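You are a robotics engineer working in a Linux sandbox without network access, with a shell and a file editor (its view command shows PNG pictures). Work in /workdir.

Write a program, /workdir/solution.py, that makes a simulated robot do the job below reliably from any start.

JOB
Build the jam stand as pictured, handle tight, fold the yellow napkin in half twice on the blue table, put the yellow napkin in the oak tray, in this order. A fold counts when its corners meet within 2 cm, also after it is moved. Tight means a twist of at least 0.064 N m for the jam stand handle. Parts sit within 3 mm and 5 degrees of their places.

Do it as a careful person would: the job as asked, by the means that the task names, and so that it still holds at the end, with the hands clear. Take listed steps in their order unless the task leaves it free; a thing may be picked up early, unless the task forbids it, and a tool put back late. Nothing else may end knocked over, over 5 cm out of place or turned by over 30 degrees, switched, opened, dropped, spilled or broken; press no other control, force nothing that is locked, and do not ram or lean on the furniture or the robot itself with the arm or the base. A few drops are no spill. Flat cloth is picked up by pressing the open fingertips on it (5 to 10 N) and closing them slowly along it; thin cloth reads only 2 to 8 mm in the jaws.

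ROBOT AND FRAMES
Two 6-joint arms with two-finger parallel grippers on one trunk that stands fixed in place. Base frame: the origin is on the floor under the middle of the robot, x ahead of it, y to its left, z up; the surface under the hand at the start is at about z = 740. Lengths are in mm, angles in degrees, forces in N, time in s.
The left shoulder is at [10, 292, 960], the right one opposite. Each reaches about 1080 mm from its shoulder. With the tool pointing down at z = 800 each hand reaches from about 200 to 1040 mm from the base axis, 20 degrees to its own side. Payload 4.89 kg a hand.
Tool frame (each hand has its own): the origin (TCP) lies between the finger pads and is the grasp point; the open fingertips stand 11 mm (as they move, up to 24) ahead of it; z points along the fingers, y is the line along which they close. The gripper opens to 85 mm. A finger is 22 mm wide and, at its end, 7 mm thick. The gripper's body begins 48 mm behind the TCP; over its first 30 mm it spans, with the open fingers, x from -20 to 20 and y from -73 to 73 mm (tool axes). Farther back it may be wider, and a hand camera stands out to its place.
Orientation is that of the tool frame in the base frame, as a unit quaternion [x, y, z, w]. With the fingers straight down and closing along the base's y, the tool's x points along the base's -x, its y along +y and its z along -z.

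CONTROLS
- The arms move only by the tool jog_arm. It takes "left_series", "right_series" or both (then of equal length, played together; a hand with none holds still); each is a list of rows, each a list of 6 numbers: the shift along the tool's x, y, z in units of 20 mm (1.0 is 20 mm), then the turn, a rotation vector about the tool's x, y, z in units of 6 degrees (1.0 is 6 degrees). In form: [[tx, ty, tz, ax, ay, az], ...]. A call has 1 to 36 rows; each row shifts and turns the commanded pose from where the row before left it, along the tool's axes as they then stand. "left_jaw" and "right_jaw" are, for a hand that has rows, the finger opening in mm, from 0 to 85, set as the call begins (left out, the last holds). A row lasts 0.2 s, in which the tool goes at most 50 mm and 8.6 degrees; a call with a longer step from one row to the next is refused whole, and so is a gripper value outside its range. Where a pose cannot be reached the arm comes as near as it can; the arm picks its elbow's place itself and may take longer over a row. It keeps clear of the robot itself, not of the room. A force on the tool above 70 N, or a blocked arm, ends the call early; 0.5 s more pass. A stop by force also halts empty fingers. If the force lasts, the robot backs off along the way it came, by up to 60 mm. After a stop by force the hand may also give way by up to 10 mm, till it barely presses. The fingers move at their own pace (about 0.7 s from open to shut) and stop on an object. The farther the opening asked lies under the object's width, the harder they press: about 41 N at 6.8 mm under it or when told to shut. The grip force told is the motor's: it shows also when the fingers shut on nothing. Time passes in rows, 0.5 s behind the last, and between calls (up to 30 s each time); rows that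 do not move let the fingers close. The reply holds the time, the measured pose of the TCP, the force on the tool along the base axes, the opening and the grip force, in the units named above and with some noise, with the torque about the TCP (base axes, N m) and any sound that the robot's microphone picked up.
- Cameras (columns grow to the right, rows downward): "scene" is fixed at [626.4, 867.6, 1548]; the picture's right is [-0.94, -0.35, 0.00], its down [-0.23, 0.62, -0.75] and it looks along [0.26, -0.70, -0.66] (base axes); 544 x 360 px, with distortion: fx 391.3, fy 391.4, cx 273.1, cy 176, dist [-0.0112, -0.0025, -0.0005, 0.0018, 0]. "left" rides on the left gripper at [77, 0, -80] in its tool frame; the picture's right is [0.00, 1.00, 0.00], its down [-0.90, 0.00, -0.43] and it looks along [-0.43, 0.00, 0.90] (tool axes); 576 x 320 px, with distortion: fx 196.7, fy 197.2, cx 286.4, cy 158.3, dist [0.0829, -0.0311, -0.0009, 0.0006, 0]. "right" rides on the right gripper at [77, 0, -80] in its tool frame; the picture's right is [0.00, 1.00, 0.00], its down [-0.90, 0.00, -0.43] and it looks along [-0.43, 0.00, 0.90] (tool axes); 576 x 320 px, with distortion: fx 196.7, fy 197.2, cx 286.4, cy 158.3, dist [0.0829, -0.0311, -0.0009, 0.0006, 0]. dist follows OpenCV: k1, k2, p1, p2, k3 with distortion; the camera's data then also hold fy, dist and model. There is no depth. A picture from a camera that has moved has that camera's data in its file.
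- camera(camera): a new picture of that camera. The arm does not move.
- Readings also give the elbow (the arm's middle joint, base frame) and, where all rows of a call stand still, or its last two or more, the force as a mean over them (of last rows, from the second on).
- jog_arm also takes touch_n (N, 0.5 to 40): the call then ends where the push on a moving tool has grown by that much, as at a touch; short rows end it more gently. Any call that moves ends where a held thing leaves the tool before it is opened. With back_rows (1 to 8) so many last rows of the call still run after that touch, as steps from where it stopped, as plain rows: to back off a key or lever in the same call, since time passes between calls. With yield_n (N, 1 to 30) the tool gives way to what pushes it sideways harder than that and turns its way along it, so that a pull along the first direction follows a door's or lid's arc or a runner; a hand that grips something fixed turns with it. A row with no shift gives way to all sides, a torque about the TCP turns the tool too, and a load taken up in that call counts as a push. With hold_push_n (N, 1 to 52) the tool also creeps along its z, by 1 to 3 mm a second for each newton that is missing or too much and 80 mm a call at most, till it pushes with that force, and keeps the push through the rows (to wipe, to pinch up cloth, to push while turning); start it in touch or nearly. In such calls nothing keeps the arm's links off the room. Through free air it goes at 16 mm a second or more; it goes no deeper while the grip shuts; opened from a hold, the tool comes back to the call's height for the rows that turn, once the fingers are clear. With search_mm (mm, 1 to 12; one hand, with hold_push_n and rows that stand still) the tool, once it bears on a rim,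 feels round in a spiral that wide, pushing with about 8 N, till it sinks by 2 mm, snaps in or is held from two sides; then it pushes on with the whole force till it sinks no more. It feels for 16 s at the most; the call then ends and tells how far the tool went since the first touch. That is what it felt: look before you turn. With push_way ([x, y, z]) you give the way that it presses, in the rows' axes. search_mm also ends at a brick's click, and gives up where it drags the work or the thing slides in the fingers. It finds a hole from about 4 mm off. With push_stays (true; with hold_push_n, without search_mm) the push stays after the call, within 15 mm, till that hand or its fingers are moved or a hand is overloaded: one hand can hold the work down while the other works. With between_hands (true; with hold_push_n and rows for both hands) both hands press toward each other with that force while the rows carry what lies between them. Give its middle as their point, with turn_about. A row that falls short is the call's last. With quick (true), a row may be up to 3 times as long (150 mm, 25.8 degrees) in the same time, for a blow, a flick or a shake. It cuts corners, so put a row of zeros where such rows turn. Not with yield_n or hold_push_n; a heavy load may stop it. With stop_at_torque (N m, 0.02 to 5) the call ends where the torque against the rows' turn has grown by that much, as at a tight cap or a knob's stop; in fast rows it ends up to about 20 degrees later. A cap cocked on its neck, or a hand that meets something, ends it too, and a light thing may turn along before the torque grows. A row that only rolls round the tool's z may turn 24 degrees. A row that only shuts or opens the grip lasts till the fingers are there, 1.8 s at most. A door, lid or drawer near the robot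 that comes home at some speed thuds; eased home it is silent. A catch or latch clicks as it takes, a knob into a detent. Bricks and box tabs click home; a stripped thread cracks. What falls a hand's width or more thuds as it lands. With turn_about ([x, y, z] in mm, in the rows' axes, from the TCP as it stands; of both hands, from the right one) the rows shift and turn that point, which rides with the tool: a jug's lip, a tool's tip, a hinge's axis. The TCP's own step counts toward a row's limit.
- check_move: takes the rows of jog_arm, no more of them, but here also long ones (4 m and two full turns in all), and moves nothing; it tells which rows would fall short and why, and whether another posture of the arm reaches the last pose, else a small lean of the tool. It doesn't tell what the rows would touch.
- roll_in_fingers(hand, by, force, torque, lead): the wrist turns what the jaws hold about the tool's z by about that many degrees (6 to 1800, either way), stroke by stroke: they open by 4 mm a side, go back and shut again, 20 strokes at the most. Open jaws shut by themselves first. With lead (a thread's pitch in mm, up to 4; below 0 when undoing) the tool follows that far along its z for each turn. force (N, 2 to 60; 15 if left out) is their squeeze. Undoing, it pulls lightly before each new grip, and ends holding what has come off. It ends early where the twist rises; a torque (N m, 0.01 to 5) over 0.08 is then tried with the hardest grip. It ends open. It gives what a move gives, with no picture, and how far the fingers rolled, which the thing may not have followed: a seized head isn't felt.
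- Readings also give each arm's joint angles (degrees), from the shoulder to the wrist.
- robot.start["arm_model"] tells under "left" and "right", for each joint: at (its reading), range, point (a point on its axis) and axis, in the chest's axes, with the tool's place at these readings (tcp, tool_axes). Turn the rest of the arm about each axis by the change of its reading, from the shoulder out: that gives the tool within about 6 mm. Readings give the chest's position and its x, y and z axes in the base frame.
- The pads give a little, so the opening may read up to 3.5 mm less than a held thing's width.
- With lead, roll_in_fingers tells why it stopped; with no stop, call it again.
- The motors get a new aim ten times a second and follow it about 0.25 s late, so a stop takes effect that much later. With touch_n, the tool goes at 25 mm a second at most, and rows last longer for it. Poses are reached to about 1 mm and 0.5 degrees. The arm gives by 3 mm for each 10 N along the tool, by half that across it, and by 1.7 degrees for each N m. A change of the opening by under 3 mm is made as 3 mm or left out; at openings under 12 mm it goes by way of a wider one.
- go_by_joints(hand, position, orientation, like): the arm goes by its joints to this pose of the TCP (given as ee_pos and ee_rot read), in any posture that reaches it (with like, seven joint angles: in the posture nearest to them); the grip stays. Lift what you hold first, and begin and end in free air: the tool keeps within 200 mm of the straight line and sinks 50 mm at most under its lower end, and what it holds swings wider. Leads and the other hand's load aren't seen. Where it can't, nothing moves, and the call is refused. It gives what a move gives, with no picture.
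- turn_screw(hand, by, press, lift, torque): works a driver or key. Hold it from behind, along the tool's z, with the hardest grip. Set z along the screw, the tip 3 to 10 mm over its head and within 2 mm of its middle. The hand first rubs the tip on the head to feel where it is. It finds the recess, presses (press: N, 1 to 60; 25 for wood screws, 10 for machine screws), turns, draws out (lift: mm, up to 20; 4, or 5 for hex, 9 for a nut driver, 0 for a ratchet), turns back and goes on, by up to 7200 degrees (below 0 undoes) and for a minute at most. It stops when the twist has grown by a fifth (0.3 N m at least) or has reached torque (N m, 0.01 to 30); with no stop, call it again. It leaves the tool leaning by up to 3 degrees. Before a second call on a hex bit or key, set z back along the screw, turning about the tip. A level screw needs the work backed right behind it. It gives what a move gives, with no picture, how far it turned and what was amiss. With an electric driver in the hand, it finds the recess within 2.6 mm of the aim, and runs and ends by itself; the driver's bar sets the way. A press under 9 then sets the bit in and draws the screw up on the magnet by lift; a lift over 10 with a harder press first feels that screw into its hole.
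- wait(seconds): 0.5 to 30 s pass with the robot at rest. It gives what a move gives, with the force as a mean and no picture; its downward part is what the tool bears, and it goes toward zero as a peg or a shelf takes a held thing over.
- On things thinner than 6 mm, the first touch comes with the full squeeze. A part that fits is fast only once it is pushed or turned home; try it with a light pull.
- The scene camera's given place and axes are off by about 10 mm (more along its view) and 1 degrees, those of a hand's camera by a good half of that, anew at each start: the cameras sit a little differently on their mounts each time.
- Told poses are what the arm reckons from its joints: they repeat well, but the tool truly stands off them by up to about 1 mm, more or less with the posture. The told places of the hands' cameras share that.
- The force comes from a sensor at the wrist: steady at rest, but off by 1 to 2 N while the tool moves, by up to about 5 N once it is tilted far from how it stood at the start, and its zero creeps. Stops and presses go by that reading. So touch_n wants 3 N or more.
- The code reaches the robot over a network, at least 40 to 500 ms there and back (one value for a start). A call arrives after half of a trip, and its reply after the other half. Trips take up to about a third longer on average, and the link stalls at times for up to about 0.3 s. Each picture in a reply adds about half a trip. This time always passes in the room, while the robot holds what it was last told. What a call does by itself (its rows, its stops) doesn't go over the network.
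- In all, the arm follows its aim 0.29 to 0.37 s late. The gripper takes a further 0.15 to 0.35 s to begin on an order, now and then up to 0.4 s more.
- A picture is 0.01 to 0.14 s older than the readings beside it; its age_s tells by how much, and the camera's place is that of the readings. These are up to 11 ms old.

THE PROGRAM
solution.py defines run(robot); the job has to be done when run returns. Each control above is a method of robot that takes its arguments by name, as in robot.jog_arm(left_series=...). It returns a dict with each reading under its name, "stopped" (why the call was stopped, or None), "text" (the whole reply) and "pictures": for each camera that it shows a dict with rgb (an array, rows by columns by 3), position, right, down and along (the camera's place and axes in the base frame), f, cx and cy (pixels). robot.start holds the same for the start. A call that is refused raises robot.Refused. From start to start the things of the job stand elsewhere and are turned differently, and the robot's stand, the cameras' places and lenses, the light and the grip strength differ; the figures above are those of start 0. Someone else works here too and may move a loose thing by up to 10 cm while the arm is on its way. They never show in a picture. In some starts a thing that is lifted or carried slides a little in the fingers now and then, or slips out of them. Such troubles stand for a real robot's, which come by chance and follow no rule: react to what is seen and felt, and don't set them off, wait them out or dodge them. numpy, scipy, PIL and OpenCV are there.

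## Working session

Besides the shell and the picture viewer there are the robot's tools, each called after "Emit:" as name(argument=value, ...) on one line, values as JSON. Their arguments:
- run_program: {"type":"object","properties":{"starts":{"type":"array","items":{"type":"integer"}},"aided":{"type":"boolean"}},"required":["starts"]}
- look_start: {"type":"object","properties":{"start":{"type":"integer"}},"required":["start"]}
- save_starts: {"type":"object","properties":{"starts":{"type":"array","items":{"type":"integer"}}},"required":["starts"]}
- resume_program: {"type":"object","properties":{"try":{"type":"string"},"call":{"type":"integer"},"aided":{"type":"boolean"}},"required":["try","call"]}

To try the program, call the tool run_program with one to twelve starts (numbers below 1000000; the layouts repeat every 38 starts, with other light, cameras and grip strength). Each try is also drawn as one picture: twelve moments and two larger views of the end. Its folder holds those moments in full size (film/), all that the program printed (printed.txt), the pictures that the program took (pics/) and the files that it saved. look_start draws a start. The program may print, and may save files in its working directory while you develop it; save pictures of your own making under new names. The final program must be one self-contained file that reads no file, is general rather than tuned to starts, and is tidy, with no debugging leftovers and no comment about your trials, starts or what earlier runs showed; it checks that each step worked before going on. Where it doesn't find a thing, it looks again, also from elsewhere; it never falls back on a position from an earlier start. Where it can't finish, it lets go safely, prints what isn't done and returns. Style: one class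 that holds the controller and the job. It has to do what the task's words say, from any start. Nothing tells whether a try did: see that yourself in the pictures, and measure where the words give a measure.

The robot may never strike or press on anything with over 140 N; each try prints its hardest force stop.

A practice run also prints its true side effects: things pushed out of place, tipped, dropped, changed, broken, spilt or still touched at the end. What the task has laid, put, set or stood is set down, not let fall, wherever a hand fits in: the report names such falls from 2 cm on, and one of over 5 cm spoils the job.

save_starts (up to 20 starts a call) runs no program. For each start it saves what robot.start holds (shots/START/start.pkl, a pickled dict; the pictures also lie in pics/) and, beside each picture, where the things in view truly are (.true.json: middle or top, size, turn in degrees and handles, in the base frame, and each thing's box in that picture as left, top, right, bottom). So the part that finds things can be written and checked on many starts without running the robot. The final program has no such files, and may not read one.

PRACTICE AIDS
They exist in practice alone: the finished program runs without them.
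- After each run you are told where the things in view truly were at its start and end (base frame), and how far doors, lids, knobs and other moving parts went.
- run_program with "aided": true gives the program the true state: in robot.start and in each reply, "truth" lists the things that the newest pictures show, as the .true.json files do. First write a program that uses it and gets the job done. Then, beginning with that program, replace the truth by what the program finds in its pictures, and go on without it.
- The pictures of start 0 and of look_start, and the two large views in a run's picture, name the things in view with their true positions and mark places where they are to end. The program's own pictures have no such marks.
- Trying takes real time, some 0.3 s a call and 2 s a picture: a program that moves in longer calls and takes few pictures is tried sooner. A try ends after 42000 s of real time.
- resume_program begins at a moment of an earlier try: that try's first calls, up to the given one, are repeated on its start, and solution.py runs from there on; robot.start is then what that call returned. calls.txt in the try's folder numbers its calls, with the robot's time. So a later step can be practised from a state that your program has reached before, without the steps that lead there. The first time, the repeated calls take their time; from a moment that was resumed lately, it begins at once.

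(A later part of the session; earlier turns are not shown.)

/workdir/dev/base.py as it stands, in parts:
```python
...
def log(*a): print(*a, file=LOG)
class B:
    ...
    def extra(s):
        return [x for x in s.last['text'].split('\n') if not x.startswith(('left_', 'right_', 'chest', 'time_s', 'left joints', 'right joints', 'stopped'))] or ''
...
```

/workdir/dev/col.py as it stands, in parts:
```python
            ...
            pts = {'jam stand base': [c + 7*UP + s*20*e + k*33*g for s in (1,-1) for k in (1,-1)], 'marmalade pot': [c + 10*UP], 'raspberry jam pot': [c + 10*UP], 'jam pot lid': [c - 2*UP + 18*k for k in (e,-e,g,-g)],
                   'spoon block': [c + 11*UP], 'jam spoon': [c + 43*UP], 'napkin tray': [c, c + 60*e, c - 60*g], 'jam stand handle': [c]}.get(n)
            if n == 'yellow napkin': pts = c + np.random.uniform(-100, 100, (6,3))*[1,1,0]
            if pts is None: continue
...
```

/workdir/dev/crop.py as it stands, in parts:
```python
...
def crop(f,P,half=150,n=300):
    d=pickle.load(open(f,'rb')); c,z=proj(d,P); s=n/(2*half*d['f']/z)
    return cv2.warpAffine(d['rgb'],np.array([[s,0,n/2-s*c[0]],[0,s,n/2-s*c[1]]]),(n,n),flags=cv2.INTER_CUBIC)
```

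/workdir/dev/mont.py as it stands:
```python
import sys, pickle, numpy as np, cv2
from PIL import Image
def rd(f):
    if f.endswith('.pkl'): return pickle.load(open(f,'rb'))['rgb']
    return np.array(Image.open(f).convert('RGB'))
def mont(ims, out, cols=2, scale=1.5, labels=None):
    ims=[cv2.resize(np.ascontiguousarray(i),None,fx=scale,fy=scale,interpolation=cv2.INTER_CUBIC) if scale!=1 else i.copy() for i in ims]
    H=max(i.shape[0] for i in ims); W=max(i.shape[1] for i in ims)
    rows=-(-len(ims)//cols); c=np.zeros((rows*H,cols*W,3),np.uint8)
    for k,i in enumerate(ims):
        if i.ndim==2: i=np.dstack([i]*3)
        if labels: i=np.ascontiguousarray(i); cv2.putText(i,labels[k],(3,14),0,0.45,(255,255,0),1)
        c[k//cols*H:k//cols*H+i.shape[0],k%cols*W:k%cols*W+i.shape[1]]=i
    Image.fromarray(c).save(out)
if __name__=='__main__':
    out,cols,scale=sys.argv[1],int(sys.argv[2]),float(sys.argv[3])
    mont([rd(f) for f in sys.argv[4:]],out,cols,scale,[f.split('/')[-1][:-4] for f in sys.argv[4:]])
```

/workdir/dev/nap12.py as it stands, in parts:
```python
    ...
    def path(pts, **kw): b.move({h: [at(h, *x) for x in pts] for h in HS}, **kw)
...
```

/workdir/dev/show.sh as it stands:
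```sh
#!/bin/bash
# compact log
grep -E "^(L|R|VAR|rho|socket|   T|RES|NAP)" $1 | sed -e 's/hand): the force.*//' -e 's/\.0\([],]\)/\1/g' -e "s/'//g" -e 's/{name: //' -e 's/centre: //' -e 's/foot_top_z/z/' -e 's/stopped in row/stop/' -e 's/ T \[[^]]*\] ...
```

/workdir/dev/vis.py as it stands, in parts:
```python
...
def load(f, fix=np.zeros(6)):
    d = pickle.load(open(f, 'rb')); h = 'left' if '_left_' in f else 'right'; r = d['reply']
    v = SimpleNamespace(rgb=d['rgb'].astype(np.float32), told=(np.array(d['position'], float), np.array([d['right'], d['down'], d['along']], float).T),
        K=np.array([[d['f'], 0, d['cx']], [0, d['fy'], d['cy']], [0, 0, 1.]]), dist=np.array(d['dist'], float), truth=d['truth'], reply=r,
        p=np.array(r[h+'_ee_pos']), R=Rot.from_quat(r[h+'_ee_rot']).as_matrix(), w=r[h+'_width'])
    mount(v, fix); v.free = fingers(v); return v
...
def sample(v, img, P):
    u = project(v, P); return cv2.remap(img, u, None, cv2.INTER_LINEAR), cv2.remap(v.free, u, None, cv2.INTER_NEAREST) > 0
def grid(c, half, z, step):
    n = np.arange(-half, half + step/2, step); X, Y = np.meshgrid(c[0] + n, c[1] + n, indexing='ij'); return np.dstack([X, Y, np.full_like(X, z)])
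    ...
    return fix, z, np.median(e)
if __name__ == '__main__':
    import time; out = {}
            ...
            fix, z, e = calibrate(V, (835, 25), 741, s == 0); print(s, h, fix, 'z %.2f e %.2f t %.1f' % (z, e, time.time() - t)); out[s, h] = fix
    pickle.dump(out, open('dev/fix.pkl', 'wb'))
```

View /workdir/view/a.png

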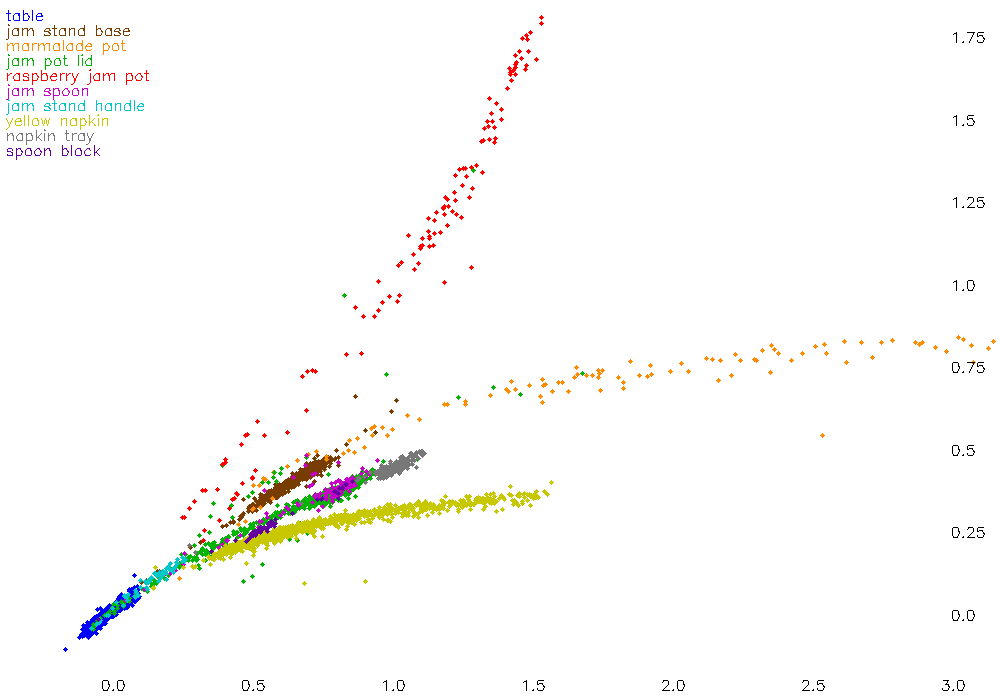

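```bash
cd /workdir; dev/show.sh runs/009_start24/log.txt 150 | grep -vE "^R  err" | head -90; for s in 0 11 14 2; do echo == $s;  dev/show.sh runs/009_start$s/log.txt 150 | grep -E "T jam spoon" | tail -3; done
```

```text
VAR (15, 0, 1.0)
L  err [ 1.  -0.3  0.2] 0.3 t 2.4 [830.3, 140, 961] F [-2.9, 1.9, 2.2] w 85.3 0.0  
   T base, [676, -272, 755], yaw: -89, tilt: 0, z: [740, 771]}
   T marmalade pot, [817, -197, 770], yaw: -103, tilt: 0, z: [740, 800]}
   T jam pot lid, [920, -274, 754], yaw: -124, tilt: 0, z: [740, 769]}
   T raspberry jam pot, [780, -317, 770], yaw: -84, tilt: 0, z: [740, 800]}
   T jam pot lid, [947, -402, 754], yaw: -105, tilt: 0, z: [740, 769]}
   T jam spoon, [801, -457, 804], yaw: -104, tilt: 0, z: [746, 862]}
   T jam spoon, [852, -469, 804], yaw: -104, tilt: 0, z: [746, 862]}
   T handle, [1067, -205, 751], yaw: 175, tilt: 87, z: [728, 774]}
rho 25 depth 1.6280115852988795 [   1.7   84.3   14.9  125.    80.9 -265.3]
R touch err [ 0.1 -0.1  1.7] 0.2 t 12.1 [1058.3, -218.4, 769.8] F [-2, -1.8, 3.5] w 19.7 0.1  
R grip err [-0.4 -0.3  1.4] 0.2 t 13.9 [1058.4, -218.2, 768.4] F [-0.78, -1.29, 2.49] w 9.7 34.5  
   T handle, [1067, -205, 752], yaw: 179, tilt: 87, z: [728, 775]}
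socket [65.7 -0.2 36.3] [-1.  -0.  -0.3]
   T handle, [675, -272, 842], yaw: -67, tilt: 0, z: [784, 900]}
R down err [0.9 0.2 7. ] 0.1 t 25.3 [658.6, -273.8, 837.1] F [-0.7, -4.3, 1.1] w 9.7 33.8 stop 9 (right 
   T base, [676, -272, 756], yaw: -88, tilt: 0, z: [740, 771]}
   T handle, [676, -272, 823], yaw: -67, tilt: 0, z: [765, 881]}
R open err [-0.4  0.6  0.1] 0.1 t 27.6 [657.7, -273.3, 837.1] F [-2.31, -4.7, 0.35] w 29.7 0.1  
   T base, [676, -272, 755], yaw: -88, tilt: 0, z: [740, 771]}
R roll t 67.5 [675.1, -272.7, 873.5] F [-0.42, -0.16, -0.01] w 41.3 0.0  [fingers rolled: 360.0, strokes: 4]
   T base, [675, -272, 755], yaw: -90, tilt: 0, z: [740, 771]}
   T handle, [675, -272, 822], yaw: -67, tilt: 0, z: [764, 880]}
R roll t 128.5 [676.8, -272.5, 872.2] F [-0.62, -0.1, -0.79] w 41.3 0.1 the twist at the wrist rose to the torque asked for [fingers rolled: 710.0, st
   T base, [677, -272, 755], yaw: -101, tilt: 0, z: [740, 771]}
   T handle, [677, -272, 820], yaw: -72, tilt: 0, z: [762, 878]}
R grip err [ 0.1 -0.1  0.2] 0.2 t 140.3 [817.1, -197.1, 797.2] F [-0.5, 0.22, 0.36] w 55.9 33.0  
   T marmalade pot, [687, -220, 794], yaw: -103, tilt: 0, z: [764, 824]}
R search err [ -4.   -2.6 -14.5] 1.0 t 162.2 [683.8, -223.4, 808.4] F [-0.06, 0.63, 5.29] w 55.9 32.8  [went: [-3.4, -3.4, -1.6]]
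R open err [ 0.7 -0.8  2. ] 1.0 t 164.5 [683.8, -223.4, 808.5] F [0.27, -0.18, -1.04] w 68.0 0.0  
   T marmalade pot, [684, -223, 783], yaw: -104, tilt: 0, z: [753, 813]}
R grip err [0.  0.  0.1] 0.0 t 173.1 [719.7, -262, 929.6] F [-0.45, 0.4, -0.39] w 45.1 0.1  
R search err [ -0.1   0.7 -80.8] 0.0 t 187.2 [720.3, -262.9, 848.9] F [-0.6, 0.11, 0.13] w 45.1 0.0  
R open err [ 0.  -0.1  0. ] 0.0 t 189.2 [720.3, -263, 848.9] F [-0.86, 0.14, 0.15] w 68.0 0.1  
R grip err [0. 0. 0.] 0.0 t 197.7 [681, -276.3, 929.5] F [-0.26, 0.6, 0.09] w 5.7 0.0  
R search err [ -1.1  -3.7 -28.7] 0.5 t 217.9 [682.3, -280.5, 902.1] F [2.22, 0.74, 7.1] w 5.9 0.1  [went: [0, -3.6, 0]]
R open err [0.3 0.3 2.3] 0.5 t 220.4 [682.1, -280.4, 902.1] F [-0.16, 0.55, -0.08] w 32.1 0.0  
R grip err [-1.5  0.5 -2.1] 0.3 t 229.2 [918.5, -273.5, 776.9] F [-0.46, 0.37, 0.33] w 17.6 34.0  
   T jam pot lid, [682, -224, 833], yaw: -123, tilt: 0, z: [818, 847]}
R search err [ -3.3   1.6 -14.8] 0.4 t 252.3 [681.4, -222.6, 843.2] F [1.23, 0.37, 6.97] w 17.3 33.9  [went: [-2.1, 0.6, -0.7]]
R open err [ 0.8 -0.1  2.1] 0.4 t 254.9 [681.5, -222.5, 843.3] F [-0.07, -0.15, -0.33] w 32.1 0.1  
   T jam pot lid, [682, -223, 821], yaw: -114, tilt: 0, z: [807, 836]}
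R grip err [-1.1  0.3 -2.5] 0.3 t 264.6 [799.9, -456.7, 849.5] F [0.11, 0.11, 0.33] w 23.5 31.1  
   T jam spoon, [708, -278, 823], yaw: -101, tilt: 0, z: [765, 881]}
   T spoon block, [827, -463, 751], yaw: -104, tilt: 0, z: [740, 762]}
R search err [-1.1  0.2 -9.7] 0.7 t 286.5 [707.3, -277.7, 862.2] F [-0.65, 0.05, 7.27] w 23.5 30.9  [went: [-0.1, 0.4, -3.3]]
R open err [-0.1  0.1  1.9] 0.7 t 288.7 [707.2, -277.8, 862.2] F [-0.7, -0.27, -1.04] w 35.9 0.1  
   T jam spoon, [709, -278, 820], yaw: -100, tilt: 0, z: [762, 878]}
R grip err [-0.1  0.   0.2] 0.3 t 297.0 [851.8, -469.4, 849.2] F [-0.22, 0.22, 0.18] w 23.5 31.8  
   T jam spoon, [739, -219, 746], yaw: 166, tilt: 90, z: [740, 752]}
   T jam spoon, [775, -280, 747], yaw: 109, tilt: 90, z: [738, 755]}
R search err [ -2.4  -2.1 -76.9] 4.7 t 311.1 [642.8, -268.2, 794] F [-1.58, -0.68, 1.7] w 15.7 0.1 stop 3 (right hand): it sank and bears again, or is
R open err [0.  0.1 0.2] 0.1 t 313.1 [642.8, -268.1, 794.2] F [-0.92, -0.7, 0.08] w 35.6 0.1  
   T jam spoon, [775, -280, 746], yaw: 110, tilt: 90, z: [739, 753]}
   T base, [670, -275, 755], yaw: -105, tilt: 0, z: [740, 771]}
   T marmalade pot, [683, -223, 783], yaw: -96, tilt: 0, z: [753, 813]}
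   T jam pot lid, [684, -222, 821], yaw: -116, tilt: 0, z: [807, 836]}
   T handle, [670, -275, 820], yaw: -76, tilt: 0, z: [762, 878]}
== 0
   T jam spoon, [652, -294, 825], yaw: -84, tilt: 1, z: [767, 884]}
   T jam spoon, [654, -295, 804], yaw: -83, tilt: 0, z: [746, 862]}
   T jam spoon, [654, -294, 804], yaw: -83, tilt: 0, z: [746, 862]}
== 11
   T jam spoon, [721, -274, 820], yaw: -87, tilt: 0, z: [762, 878]}
   T jam spoon, [492, -183, 6], yaw: 70, tilt: 90, z: [-4, 16]}
   T jam spoon, [492, -183, 6], yaw: 70, tilt: 90, z: [-3, 15]}
== 14
   T jam spoon, [716, -326, 804], yaw: -103, tilt: 0, z: [746, 862]}
   T jam spoon, [693, -378, 768], yaw: 50, tilt: 89, z: [755, 782]}
   T jam spoon, [691, -381, 767], yaw: 50, tilt: 92, z: [759, 774]}
== 2
   T jam spoon, [648, -277, 822], yaw: -85, tilt: 1, z: [764, 881]}
   T jam spoon, [647, -277, 820], yaw: -84, tilt: 0, z: [762, 878]}
   T jam spoon, [647, -278, 820], yaw: -84, tilt: 0, z: [762, 878]}
```

```bash
cd /workdir; for s in 0 2 14 11; do echo == $s; python3 - $s <<'E'
import sys,glob,pickle,numpy as np
for f in sorted(glob.glob(f'runs/009_start{sys.argv[1]}/p*spoon_*.pkl')):
    d=pickle.load(open(f,'rb')); T=d['truth']; b=[t for t in T if t['name']=='jam stand base']
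    if not b: continue
    b=b[0]; a=np.radians(b['yaw']); e=np.array([-np.sin(a),np.cos(a)]); g=np.array([np.cos(a),np.sin(a)])
    p=np.array(d['reply']['right_ee_pos']); q=p[:2]-b['centre'][:2]
    print(f[-25:], 'tcp', (q@e).round(1), (q@g).round(1), p[2], [(round((np.array(t['centre'][:2])-b['centre'][:2])@e,1), round((np.array(t['centre'][:2])-b['centre'][:2])@g,1), t['foot_top_z'][0], t['tilt']) for t in T if t['name']=='jam spoon' and np.hypot(*(np.array(t['centre'][:2])-b['centre'][:2]))<50])
E
done 2>&1 | sed 's/np.float64//g'; python3 - <<'E'
import sys; sys.path.insert(0,'/workdir/dev')
from mont import *; from crop import crop
import glob
ims=[crop('runs/009_start0/p31_right_spoon_above.pkl',[654,-294,790],50,450), crop('runs/009_start0/p32_right_spoon_set.pkl',[654,-294,790],50,450), crop('runs/017_start3/p08_right_base.pkl',[730,-433,800],80,450), crop('runs/009_start0/p06_right_above.pkl',[686,-294,775],30,450),
 crop('runs/009_start0/p07_right_set.pkl',[686,-294,770],30,450), crop('runs/009_start0/p06_right_above.pkl',[850,-465,810],80,450), crop('runs/009_start0/p30_right_spoon.pkl',[850,-465,780],60,450), crop('runs/017_start3/p08_right_base.pkl',[684,-273,762],60,450)]
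mont(ims,'view/a.png',4,1)
E
```

```text
== 0
p28_right_spoon_above.pkl tcp 30.5 -1.0 873.1 [((31.4), (-1.2), 766.0, 1)]
0/p29_right_spoon_set.pkl tcp 27.2 -1.0 848.8 [((32.2), (-0.1), 746.0, 0)]
p31_right_spoon_above.pkl tcp -33.5 -1.7 873.7 [((32.2), (-0.1), 746.0, 0), ((-33.1), (-1.0), 767.0, 1)]
0/p32_right_spoon_set.pkl tcp -33.5 -1.7 848.8 [((32.2), (-0.1), 746.0, 0), ((-31.3), (0.2), 746.0, 0)]
== 2
p26_right_spoon_above.pkl tcp 46.8 -13.3 868.3 [((46.3), (-12.9), 763.0, 1)]
2/p27_right_spoon_set.pkl tcp 44.3 -10.4 863.2 []
p29_right_spoon_above.pkl tcp -15.9 5.6 869.2 [((-14.0), (6.1), 764.0, 1)]
2/p30_right_spoon_set.pkl tcp -15.9 5.0 864.7 [((-15.0), (6.3), 762.0, 0)]
== 14
p28_right_spoon_above.pkl tcp 34.9 -1.6 869.1 [((34.5), (-1.2), 763.0, 0)]
4/p29_right_spoon_set.pkl tcp 32.2 1.5 864.0 [((24.6), (4.5), 753.0, 9)]
p31_right_spoon_above.pkl tcp -30.7 -1.5 870.6 [((31.6), (-0.5), 746.0, 0), ((-1.5), (2.8), 850.0, 126)]
4/p32_right_spoon_set.pkl tcp -39.0 1.3 795.0 [((31.8), (0.2), 746.0, 0), ((-2.3), (45.6), 755.0, 89)]
== 11
p28_right_spoon_above.pkl tcp 39.9 -4.7 868.8 [((40.3), (-3.9), 764.0, 1)]
1/p29_right_spoon_set.pkl tcp 38.0 -4.7 862.6 [((41.0), (-5.1), 762.0, 1)]
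p31_right_spoon_above.pkl tcp -23.2 6.0 868.0 [((40.3), (-3.9), 762.0, 0), ((-23.0), (6.8), 764.0, 1)]
1/p32_right_spoon_set.pkl tcp -29.8 -1.9 862.2 [((40.8), (-4.4), 762.0, 0)]
```

View /workdir/view/a.png

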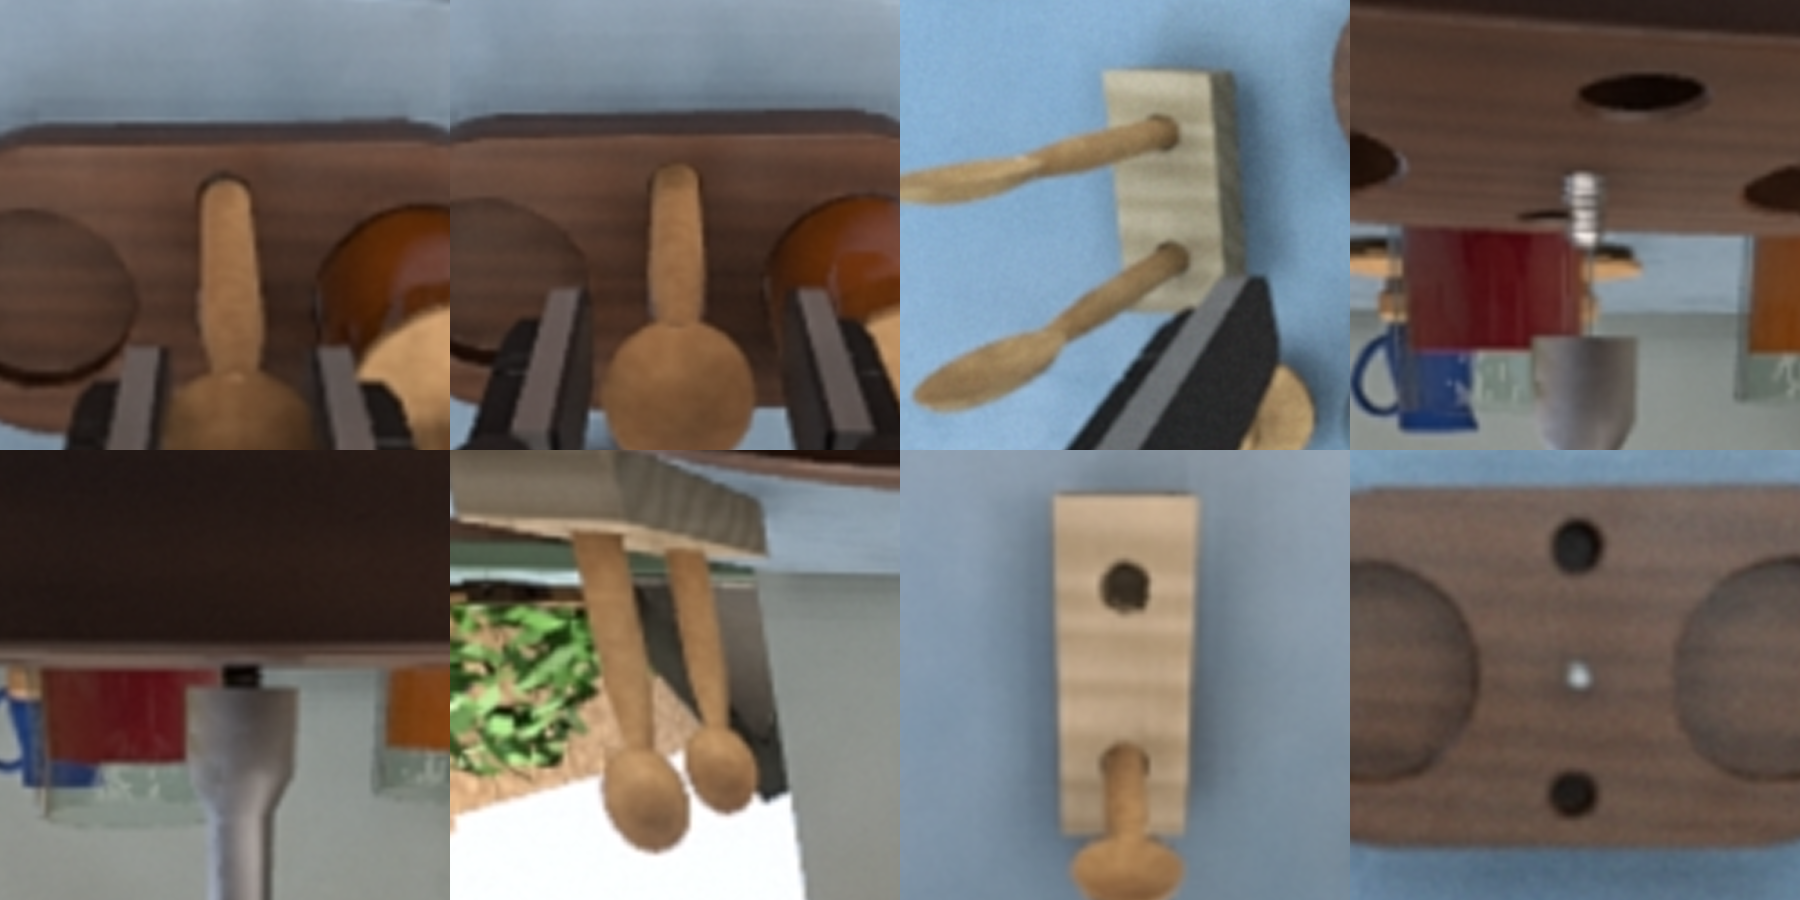

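```bash
cd /workdir; cat > dev/vis2.py <<'E'
import sys; sys.path.insert(0,'/workdir/dev')
from vis import *
from scipy.ndimage import gaussian_filter1d
Z = 740.
def turn(a): c, s = np.cos(np.radians(a)), np.sin(np.radians(a)); return np.array([[c, -s], [s, c]])
def colours(v):
    L = np.log(cv2.GaussianBlur(v.rgb, (0, 0), .7) + 8); warm, red, light = L[..., 0] - L[..., 2], L[..., 0] - L[..., 1], L.mean(2)
    t, ok = sample(v, np.dstack([warm, red, light]), grid((900, 0), 600, Z, 12)); t = t[ok & (t[..., 0] > -.6)]
    ref = np.median(t[t[:, 0] < np.percentile(t[:, 0], 8) + .12], 0); w, r, l = warm - ref[0], red - ref[1], light - ref[2]
    v.edge = ((v.rgb[..., 0] + 8)*np.exp(-ref[0]) - v.rgb[..., 2] - 8)/np.exp(ref[2])
    v.kind = {k: (m & (v.free > 0)).astype(np.float32) for k, m in dict(
        table=(abs(w) < .14), steel=(w > .1) & (w < .36) & (l > -.6),
        walnut=(w > .4) & (w < 1) & (r > .52*w) & (r < .8*w) & (l < -.1),
        marmalade=((w > 1.2) & (r > .55) & (r < .62*w)) | ((w > .5) & (r > .55*w) & (r < .8*w) & (l > .05)),
        raspberry=(w > .3) & (r > .82*w),
        beech=(w > .62) & (w < 1.02) & (abs(r - .46*w) < .045),
        ash=(w > .42) & (w < .95) & (abs(r - .47*w) < .045),
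        oak=(w > .88) & (w < 1.3) & (abs(r - .435*w) < .055),
        cloth=(w > .33) & (r < .16 + .2*w) & (l > -.6)).items()}
def outline(corners, top, foot, kind, step=3., turns=180):
    c = np.array(corners, float); c = np.vstack([c, c[:1]]); s = np.r_[0, np.cumsum(np.linalg.norm(np.diff(c, axis=0), axis=1))]
    at = lambda t: np.c_[np.interp(t % s[-1], s, c[:, 0]), np.interp(t % s[-1], s, c[:, 1])]
    t = np.linspace(0, s[-1], int(s[-1]/step), endpoint=False); d = at(t + .5) - at(t - .5)
    return SimpleNamespace(points=at(t), normals=d[:, ::-1]*[1, -1]/np.linalg.norm(d, axis=1)[:, None], top=top, foot=foot, kind=kind, turns=turns)
def rounded(length, width, radius):
    return [np.array([x*(length/2 - radius), y*(width/2 - radius)]) + turn(90*k + a)[:, 0]*radius for k, (x, y) in enumerate(((1, 1), (-1, 1), (-1, -1), (1, -1))) for a in range(0, 91, 10)]
half = [(58, 8), (44, 8), (38, 5), (-36, 5), (-38, 14), (-54, 14), (-58, 8)]
SH = dict(base=outline(rounded(186, 94, 47), 22, 0, 'walnut'), block=outline(rounded(100, 40, 1), 22, 0, 'ash'), lid=outline(rounded(56, 56, 28), 12, 6, 'beech', 2, 0),
    marmalade=outline(rounded(48, 48, 24), 44, 44, 'marmalade', 2, 0), raspberry=outline(rounded(48, 48, 24), 44, 44, 'raspberry', 2, 0),
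    handle=outline(half + [(x, -y) for x, y in half[::-1]], 11, 11, 'steel', 2, 360), tray=outline(rounded(260, 260, 22), 35, 0, 'oak', 6, 90), napkin=outline(rounded(354, 354, 1), 1, 1, 'cloth', 8, 90))
def spots(v, sh, centre, reach, lift=0, least=.45):
    size = np.linalg.norm(sh.points, axis=1).max(); step = max(2., size/40); n = int((size + 12)/step) + 1
    G = grid(centre, reach + size, Z + sh.top + lift, step); own = sample(v, v.kind[sh.kind], G)[0]; yaws = np.arange(0, max(sh.turns, 1), 6); maps = []
    for a in yaws:
        k = np.zeros((2*n + 1,)*2, np.uint8); cv2.fillPoly(k, [np.int32(((sh.points @ turn(a).T)[:, ::-1]/step + n)*16)], 1, shift=4)
        ring = cv2.dilate(k, cv2.getStructuringElement(cv2.MORPH_ELLIPSE, (2*int(max(10, 3*step)/step) + 1,)*2)) - k
        maps.append(cv2.filter2D(own, -1, k/k.sum() - ring/ring.sum(), borderType=cv2.BORDER_CONSTANT))
    best = np.max(maps, 0); yaw = yaws[np.argmax(maps, 0)]; out = []
    best[abs(G[..., :2] - centre[:2]).max(2) > reach] = 0
    while best.max() > least and len(out) < 4:
        i = np.unravel_index(best.argmax(), best.shape); out.append((np.r_[G[i][:2], yaw[i]], best[i])); best[np.linalg.norm(G - G[i], axis=2) < min(size*1.5, 60)] = 0
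    return out
def fit(v, sh, pose, lift=0, reaches=(8, 4, 3, 2.5)):
    pose = np.array(pose, float); grow = 0
    for reach in reaches:
        r = sh.points @ turn(pose[2]).T; n = sh.normals @ turn(pose[2]).T; p = r + pose[:2]
        z = Z + lift + np.where(((v.eye[:2] - p)*n).sum(1) > 0, sh.foot, sh.top); s = np.arange(-reach - 4, reach + 4.1, .25) + grow
        P = np.dstack([p[:, None] + s[:, None]*n[:, None], np.repeat(z[:, None], len(s), 1)]); q, ok = sample(v, v.edge, P)
        g = -gaussian_filter1d(q, 4, axis=1, order=1)[:, 16:-16]*4; k = g.argmax(1); top = g.max(1); ok = ok[:, 8:-8].all(1) & (k > 0) & (k < g.shape[1] - 1)
        if ok.sum() < 10: return pose, 0, 0
        ok &= top > max(.25*np.median(top[ok]), .01); e = s[16:-16][k]
        if ok.sum() < 10: return pose, 0, 0
        J = np.c_[n, np.radians(n[:, 1]*r[:, 0] - n[:, 0]*r[:, 1])*(sh.turns > 0), np.ones(len(n))][ok]; e = e[ok]; w = np.ones(len(e))
        for i in range(8):
            d = np.linalg.solve(J.T*w @ J + np.diag([.01, .01, .01, 1]), J.T*w @ e); w = 1/(1 + ((e - J @ d)/max(.5, reach/2**i))**2)
        pose += d[:3]; grow = d[3]
    return pose, (abs(e - J @ d) < 1).sum()/len(n), grow
NAMES = dict(base='jam stand base', block='spoon block', lid='jam pot lid', marmalade='marmalade pot', raspberry='raspberry jam pot', handle='jam stand handle', tray='napkin tray', napkin='yellow napkin')
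def true(v, k):
    out = []
    for t in v.truth:
        if t['name'] == NAMES[k]:
            c = t.get('centre', t.get('top')); a = t.get('yaw', 7) + {'block': 90, 'handle': 90}.get(k, 0); out.append(np.r_[c[:2], a])
    return out
if __name__ == '__main__':
    F = pickle.load(open('dev/fix.pkl', 'rb')); import time
    for k in sys.argv[1:]:
        sh = SH[k]; print('==', k)
        for tag in (('p01', 'p04', 'p07', 'p08') if k not in ('tray', 'napkin') else ('p01', 'p09', 'p15')):
            E = []; extra = []; miss = 0
            for (s, h), fix in F.items():
                for f in glob.glob(f'runs/017_start{s}/{tag}_{h}*.pkl'):
                    v = load(f, fix); colours(v); T = true(v, k); got = []
                    for p, sc in spots(v, sh, np.array([870, {'tray': 380, 'napkin': 0}.get(k, -300)]), 260, least=.25):
                        q, good, grow = fit(v, sh, p); t = [t for t in T if np.hypot(*(q - t)[:2]) < 10]
                        if t: d = q - t[0]; m = sh.turns or 1e-9; d[2] = (d[2] + m/2) % m - m/2; E.append(np.r_[d, grow, sc, good]); got.append(1)
                        else: extra.append((round(float(sc), 2), round(float(good), 2)))
                    miss += len(T) - len(got)
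            E = np.array(E)
            if len(E): print(tag, len(E), 'miss', miss, 'mean', E.mean(0), 'sd', E.std(0)[:4], 'min', E.min(0)[4:], 'extra', sorted(extra)[::-1][:4])
E
time python3 dev/vis2.py base block lid marmalade raspberry handle tray napkin
```

```text
== base
p01 10 miss 0 mean [-0.1   1.64 -0.46 -1.2   0.91  0.73] sd [0.59 0.93 0.31 0.19] min [0.89 0.69] extra [(0.39, 0.27), (0.38, 0.3), (0.38, 0.29), (0.38, 0.27)]
p04 8 miss 2 mean [-0.84 -4.22  1.03 -0.23  0.35  0.32] sd [1.15 2.36 0.74 0.98] min [0.25 0.26] extra [(0.51, 0.14), (0.49, 0.06), (0.46, 0.23), (0.43, 0.23)]
p07 10 miss 0 mean [ 0.   -0.18 -0.23 -1.2   0.86  0.99] sd [0.52 0.58 0.31 0.21] min [0.68 0.96] extra [(0.39, 0.26), (0.39, 0.24), (0.39, 0.23), (0.38, 0.25)]
p08 10 miss 0 mean [-0.24 -0.27 -0.23 -1.05  0.92  0.98] sd [0.44 0.64 0.27 0.22] min [0.91 0.91] extra [(0.4, 0.26), (0.39, 0.26), (0.39, 0.25), (0.39, 0.25)]
== block
p07 7 miss 3 mean [ 0.14 -0.23 -0.09 -0.73  0.82  0.69] sd [0.86 0.58 0.38 0.26] min [0.81 0.49] extra [(0.68, 0.5), (0.52, 0.25), (0.46, 0.28), (0.42, 0.09)]
p08 1 miss 9 mean [-0.01 -0.9   0.21 -0.6   0.61  0.65] sd [0. 0. 0. 0.] min [0.61 0.65] extra [(0.56, 0.13), (0.48, 0.12), (0.42, 0.0), (0.4, 0.0)]
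== lid
p01 16 miss 4 mean [-1.51  0.72 -0.   -1.91  0.75  0.62] sd [0.92 0.83 0.   0.29] min [0.45 0.43] extra [(0.49, 0.0), (0.41, 0.0), (0.32, 0.0), (0.27, 0.25)]
p04 13 miss 7 mean [-1.86  0.92 -0.   -1.33  0.74  0.76] sd [1.12 0.81 0.   0.52] min [0.28 0.28] extra [(0.44, 0.0), (0.29, 0.16)]
p07 20 miss 0 mean [-1.29 -0.2  -0.   -1.38  0.81  0.89] sd [0.93 0.6  0.   0.23] min [0.77 0.67] extra [(0.39, 0.24), (0.36, 0.22), (0.28, 0.26), (0.26, 0.25)]
p08 7 miss 13 mean [-0.61 -0.21 -0.   -1.08  0.75  0.64] sd [0.79 0.55 0.   0.51] min [0.35 0.4 ] extra [(0.29, 0.1), (0.25, 0.28)]
== marmalade
p01 9 miss 1 mean [-0.3   0.33 -0.    0.66  0.83  0.88] sd [0.69 0.75 0.   0.17] min [0.71 0.72] extra [(0.45, 0.23), (0.45, 0.17), (0.44, 0.24), (0.38, 0.21)]
p04 10 miss 0 mean [ 0.26 -0.62 -0.   -0.11  0.9   0.76] sd [0.81 1.57 0.   0.74] min [0.87 0.33] extra []
p07 10 miss 0 mean [ 0.62  0.22 -0.    0.01  0.87  0.74] sd [0.8  0.69 0.   0.29] min [0.84 0.64] extra []
p08 5 miss 5 mean [ 2.96  0.76 -0.   -0.54  0.65  0.44] sd [3.27 1.41 0.   1.3 ] min [0.31 0.29] extra []
== raspberry
p01 4 miss 6 mean [-0.78  0.98 -0.    0.51  0.63  0.92] sd [0.88 0.52 0.   0.07] min [0.37 0.88] extra [(0.62, 0.25), (0.61, 0.24), (0.57, 0.27), (0.57, 0.27)]
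p07 10 miss 0 mean [ 0.85 -0.49 -0.   -0.08  0.89  0.84] sd [0.76 0.44 0.   0.12] min [0.87 0.75] extra []
p08 10 miss 0 mean [ 0.78 -0.55 -0.   -0.22  0.84  0.72] sd [1.2  0.48 0.   1.03] min [0.8  0.53] extra []
== handle
p01 4 miss 6 mean [ 4.86  1.92  8.08 -1.17  0.33  0.16] sd [2.53 1.45 5.39 0.74] min [0.28 0.12] extra [(0.57, 0.3), (0.54, 0.49), (0.52, 0.34), (0.48, 0.23)]
p04 10 miss 0 mean [  0.71  -0.95 123.66  -1.79   0.68   0.55] sd [ 1.08  2.7  82.41  0.79] min [0.44 0.34] extra [(0.48, 0.23), (0.46, 0.5), (0.43, 0.1), (0.42, 0.14)]
p07 10 miss 0 mean [  2.44   0.87 177.89  -1.07   0.76   0.6 ] sd [1.63 2.31 0.85 0.61] min [0.59 0.53] extra [(0.62, 0.09), (0.52, 0.0), (0.51, 0.15), (0.49, 0.09)]
== tray
p01 7 miss 3 mean [ 2.08  1.53  0.27 -2.19  0.65  0.34] sd [2.49 3.86 0.47 1.55] min [0.38 0.19] extra [(0.7, 0.29), (0.67, 0.17), (0.56, 0.07), (0.53, 0.23)]
p09 8 miss 2 mean [ 1.61  1.51  0.28 -1.74  0.74  0.4 ] sd [2.87 2.37 0.33 1.68] min [0.53 0.13] extra [(0.55, 0.13), (0.54, 0.36), (0.53, 0.16), (0.53, 0.0)]
p15 9 miss 1 mean [-0.1  -1.91  0.06 -1.44  0.71  0.49] sd [1.99 2.91 0.26 1.59] min [0.6  0.17] extra [(0.59, 0.32), (0.58, 0.15), (0.58, 0.08), (0.57, 0.22)]
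== napkin
p01 10 miss 0 mean [-1.54  3.49  0.01  0.74  0.85  0.44] sd [1.5  1.75 0.1  1.56] min [0.83 0.38] extra [(0.61, 0.29), (0.61, 0.27), (0.6, 0.31), (0.6, 0.3)]
p09 10 miss 0 mean [-0.25  3.44  0.05  1.57  0.87  0.5 ] sd [1.22 5.01 0.05 0.23] min [0.85 0.48] extra [(0.63, 0.46), (0.62, 0.43), (0.6, 0.42), (0.59, 0.5)]
p15 10 miss 0 mean [-4.1   1.27 -0.04 -2.42  0.67  0.31] sd [0.83 1.05 0.16 0.43] min [0.62 0.29] extra [(0.61, 0.26), (0.61, 0.23), (0.61, 0.2), (0.61, 0.11)]
real	1m0.599s
user	0m59.587s
sys	0m1.199s
```

```bash
cd /workdir && ls && ls dev
```

```text
__pycache__
dev
pics
runs
shots
solution.py
start0
view
base.py
col.py
crop.py
dry.py
e1.py
e10.py
e11.py
e12.py
e2.py
e3.py
e4.py
e5.py
e6.py
e7.py
e8.py
e9.py
fix.pkl
jam6.py
kin.py
mont.py
nap10.py
nap11.py
nap12.py
nap6.py
nap7.py
nap8.py
nap9.py
r.sh
reach.py
res.sh
sheet.py
show.sh
vis.py
vis2.py
```

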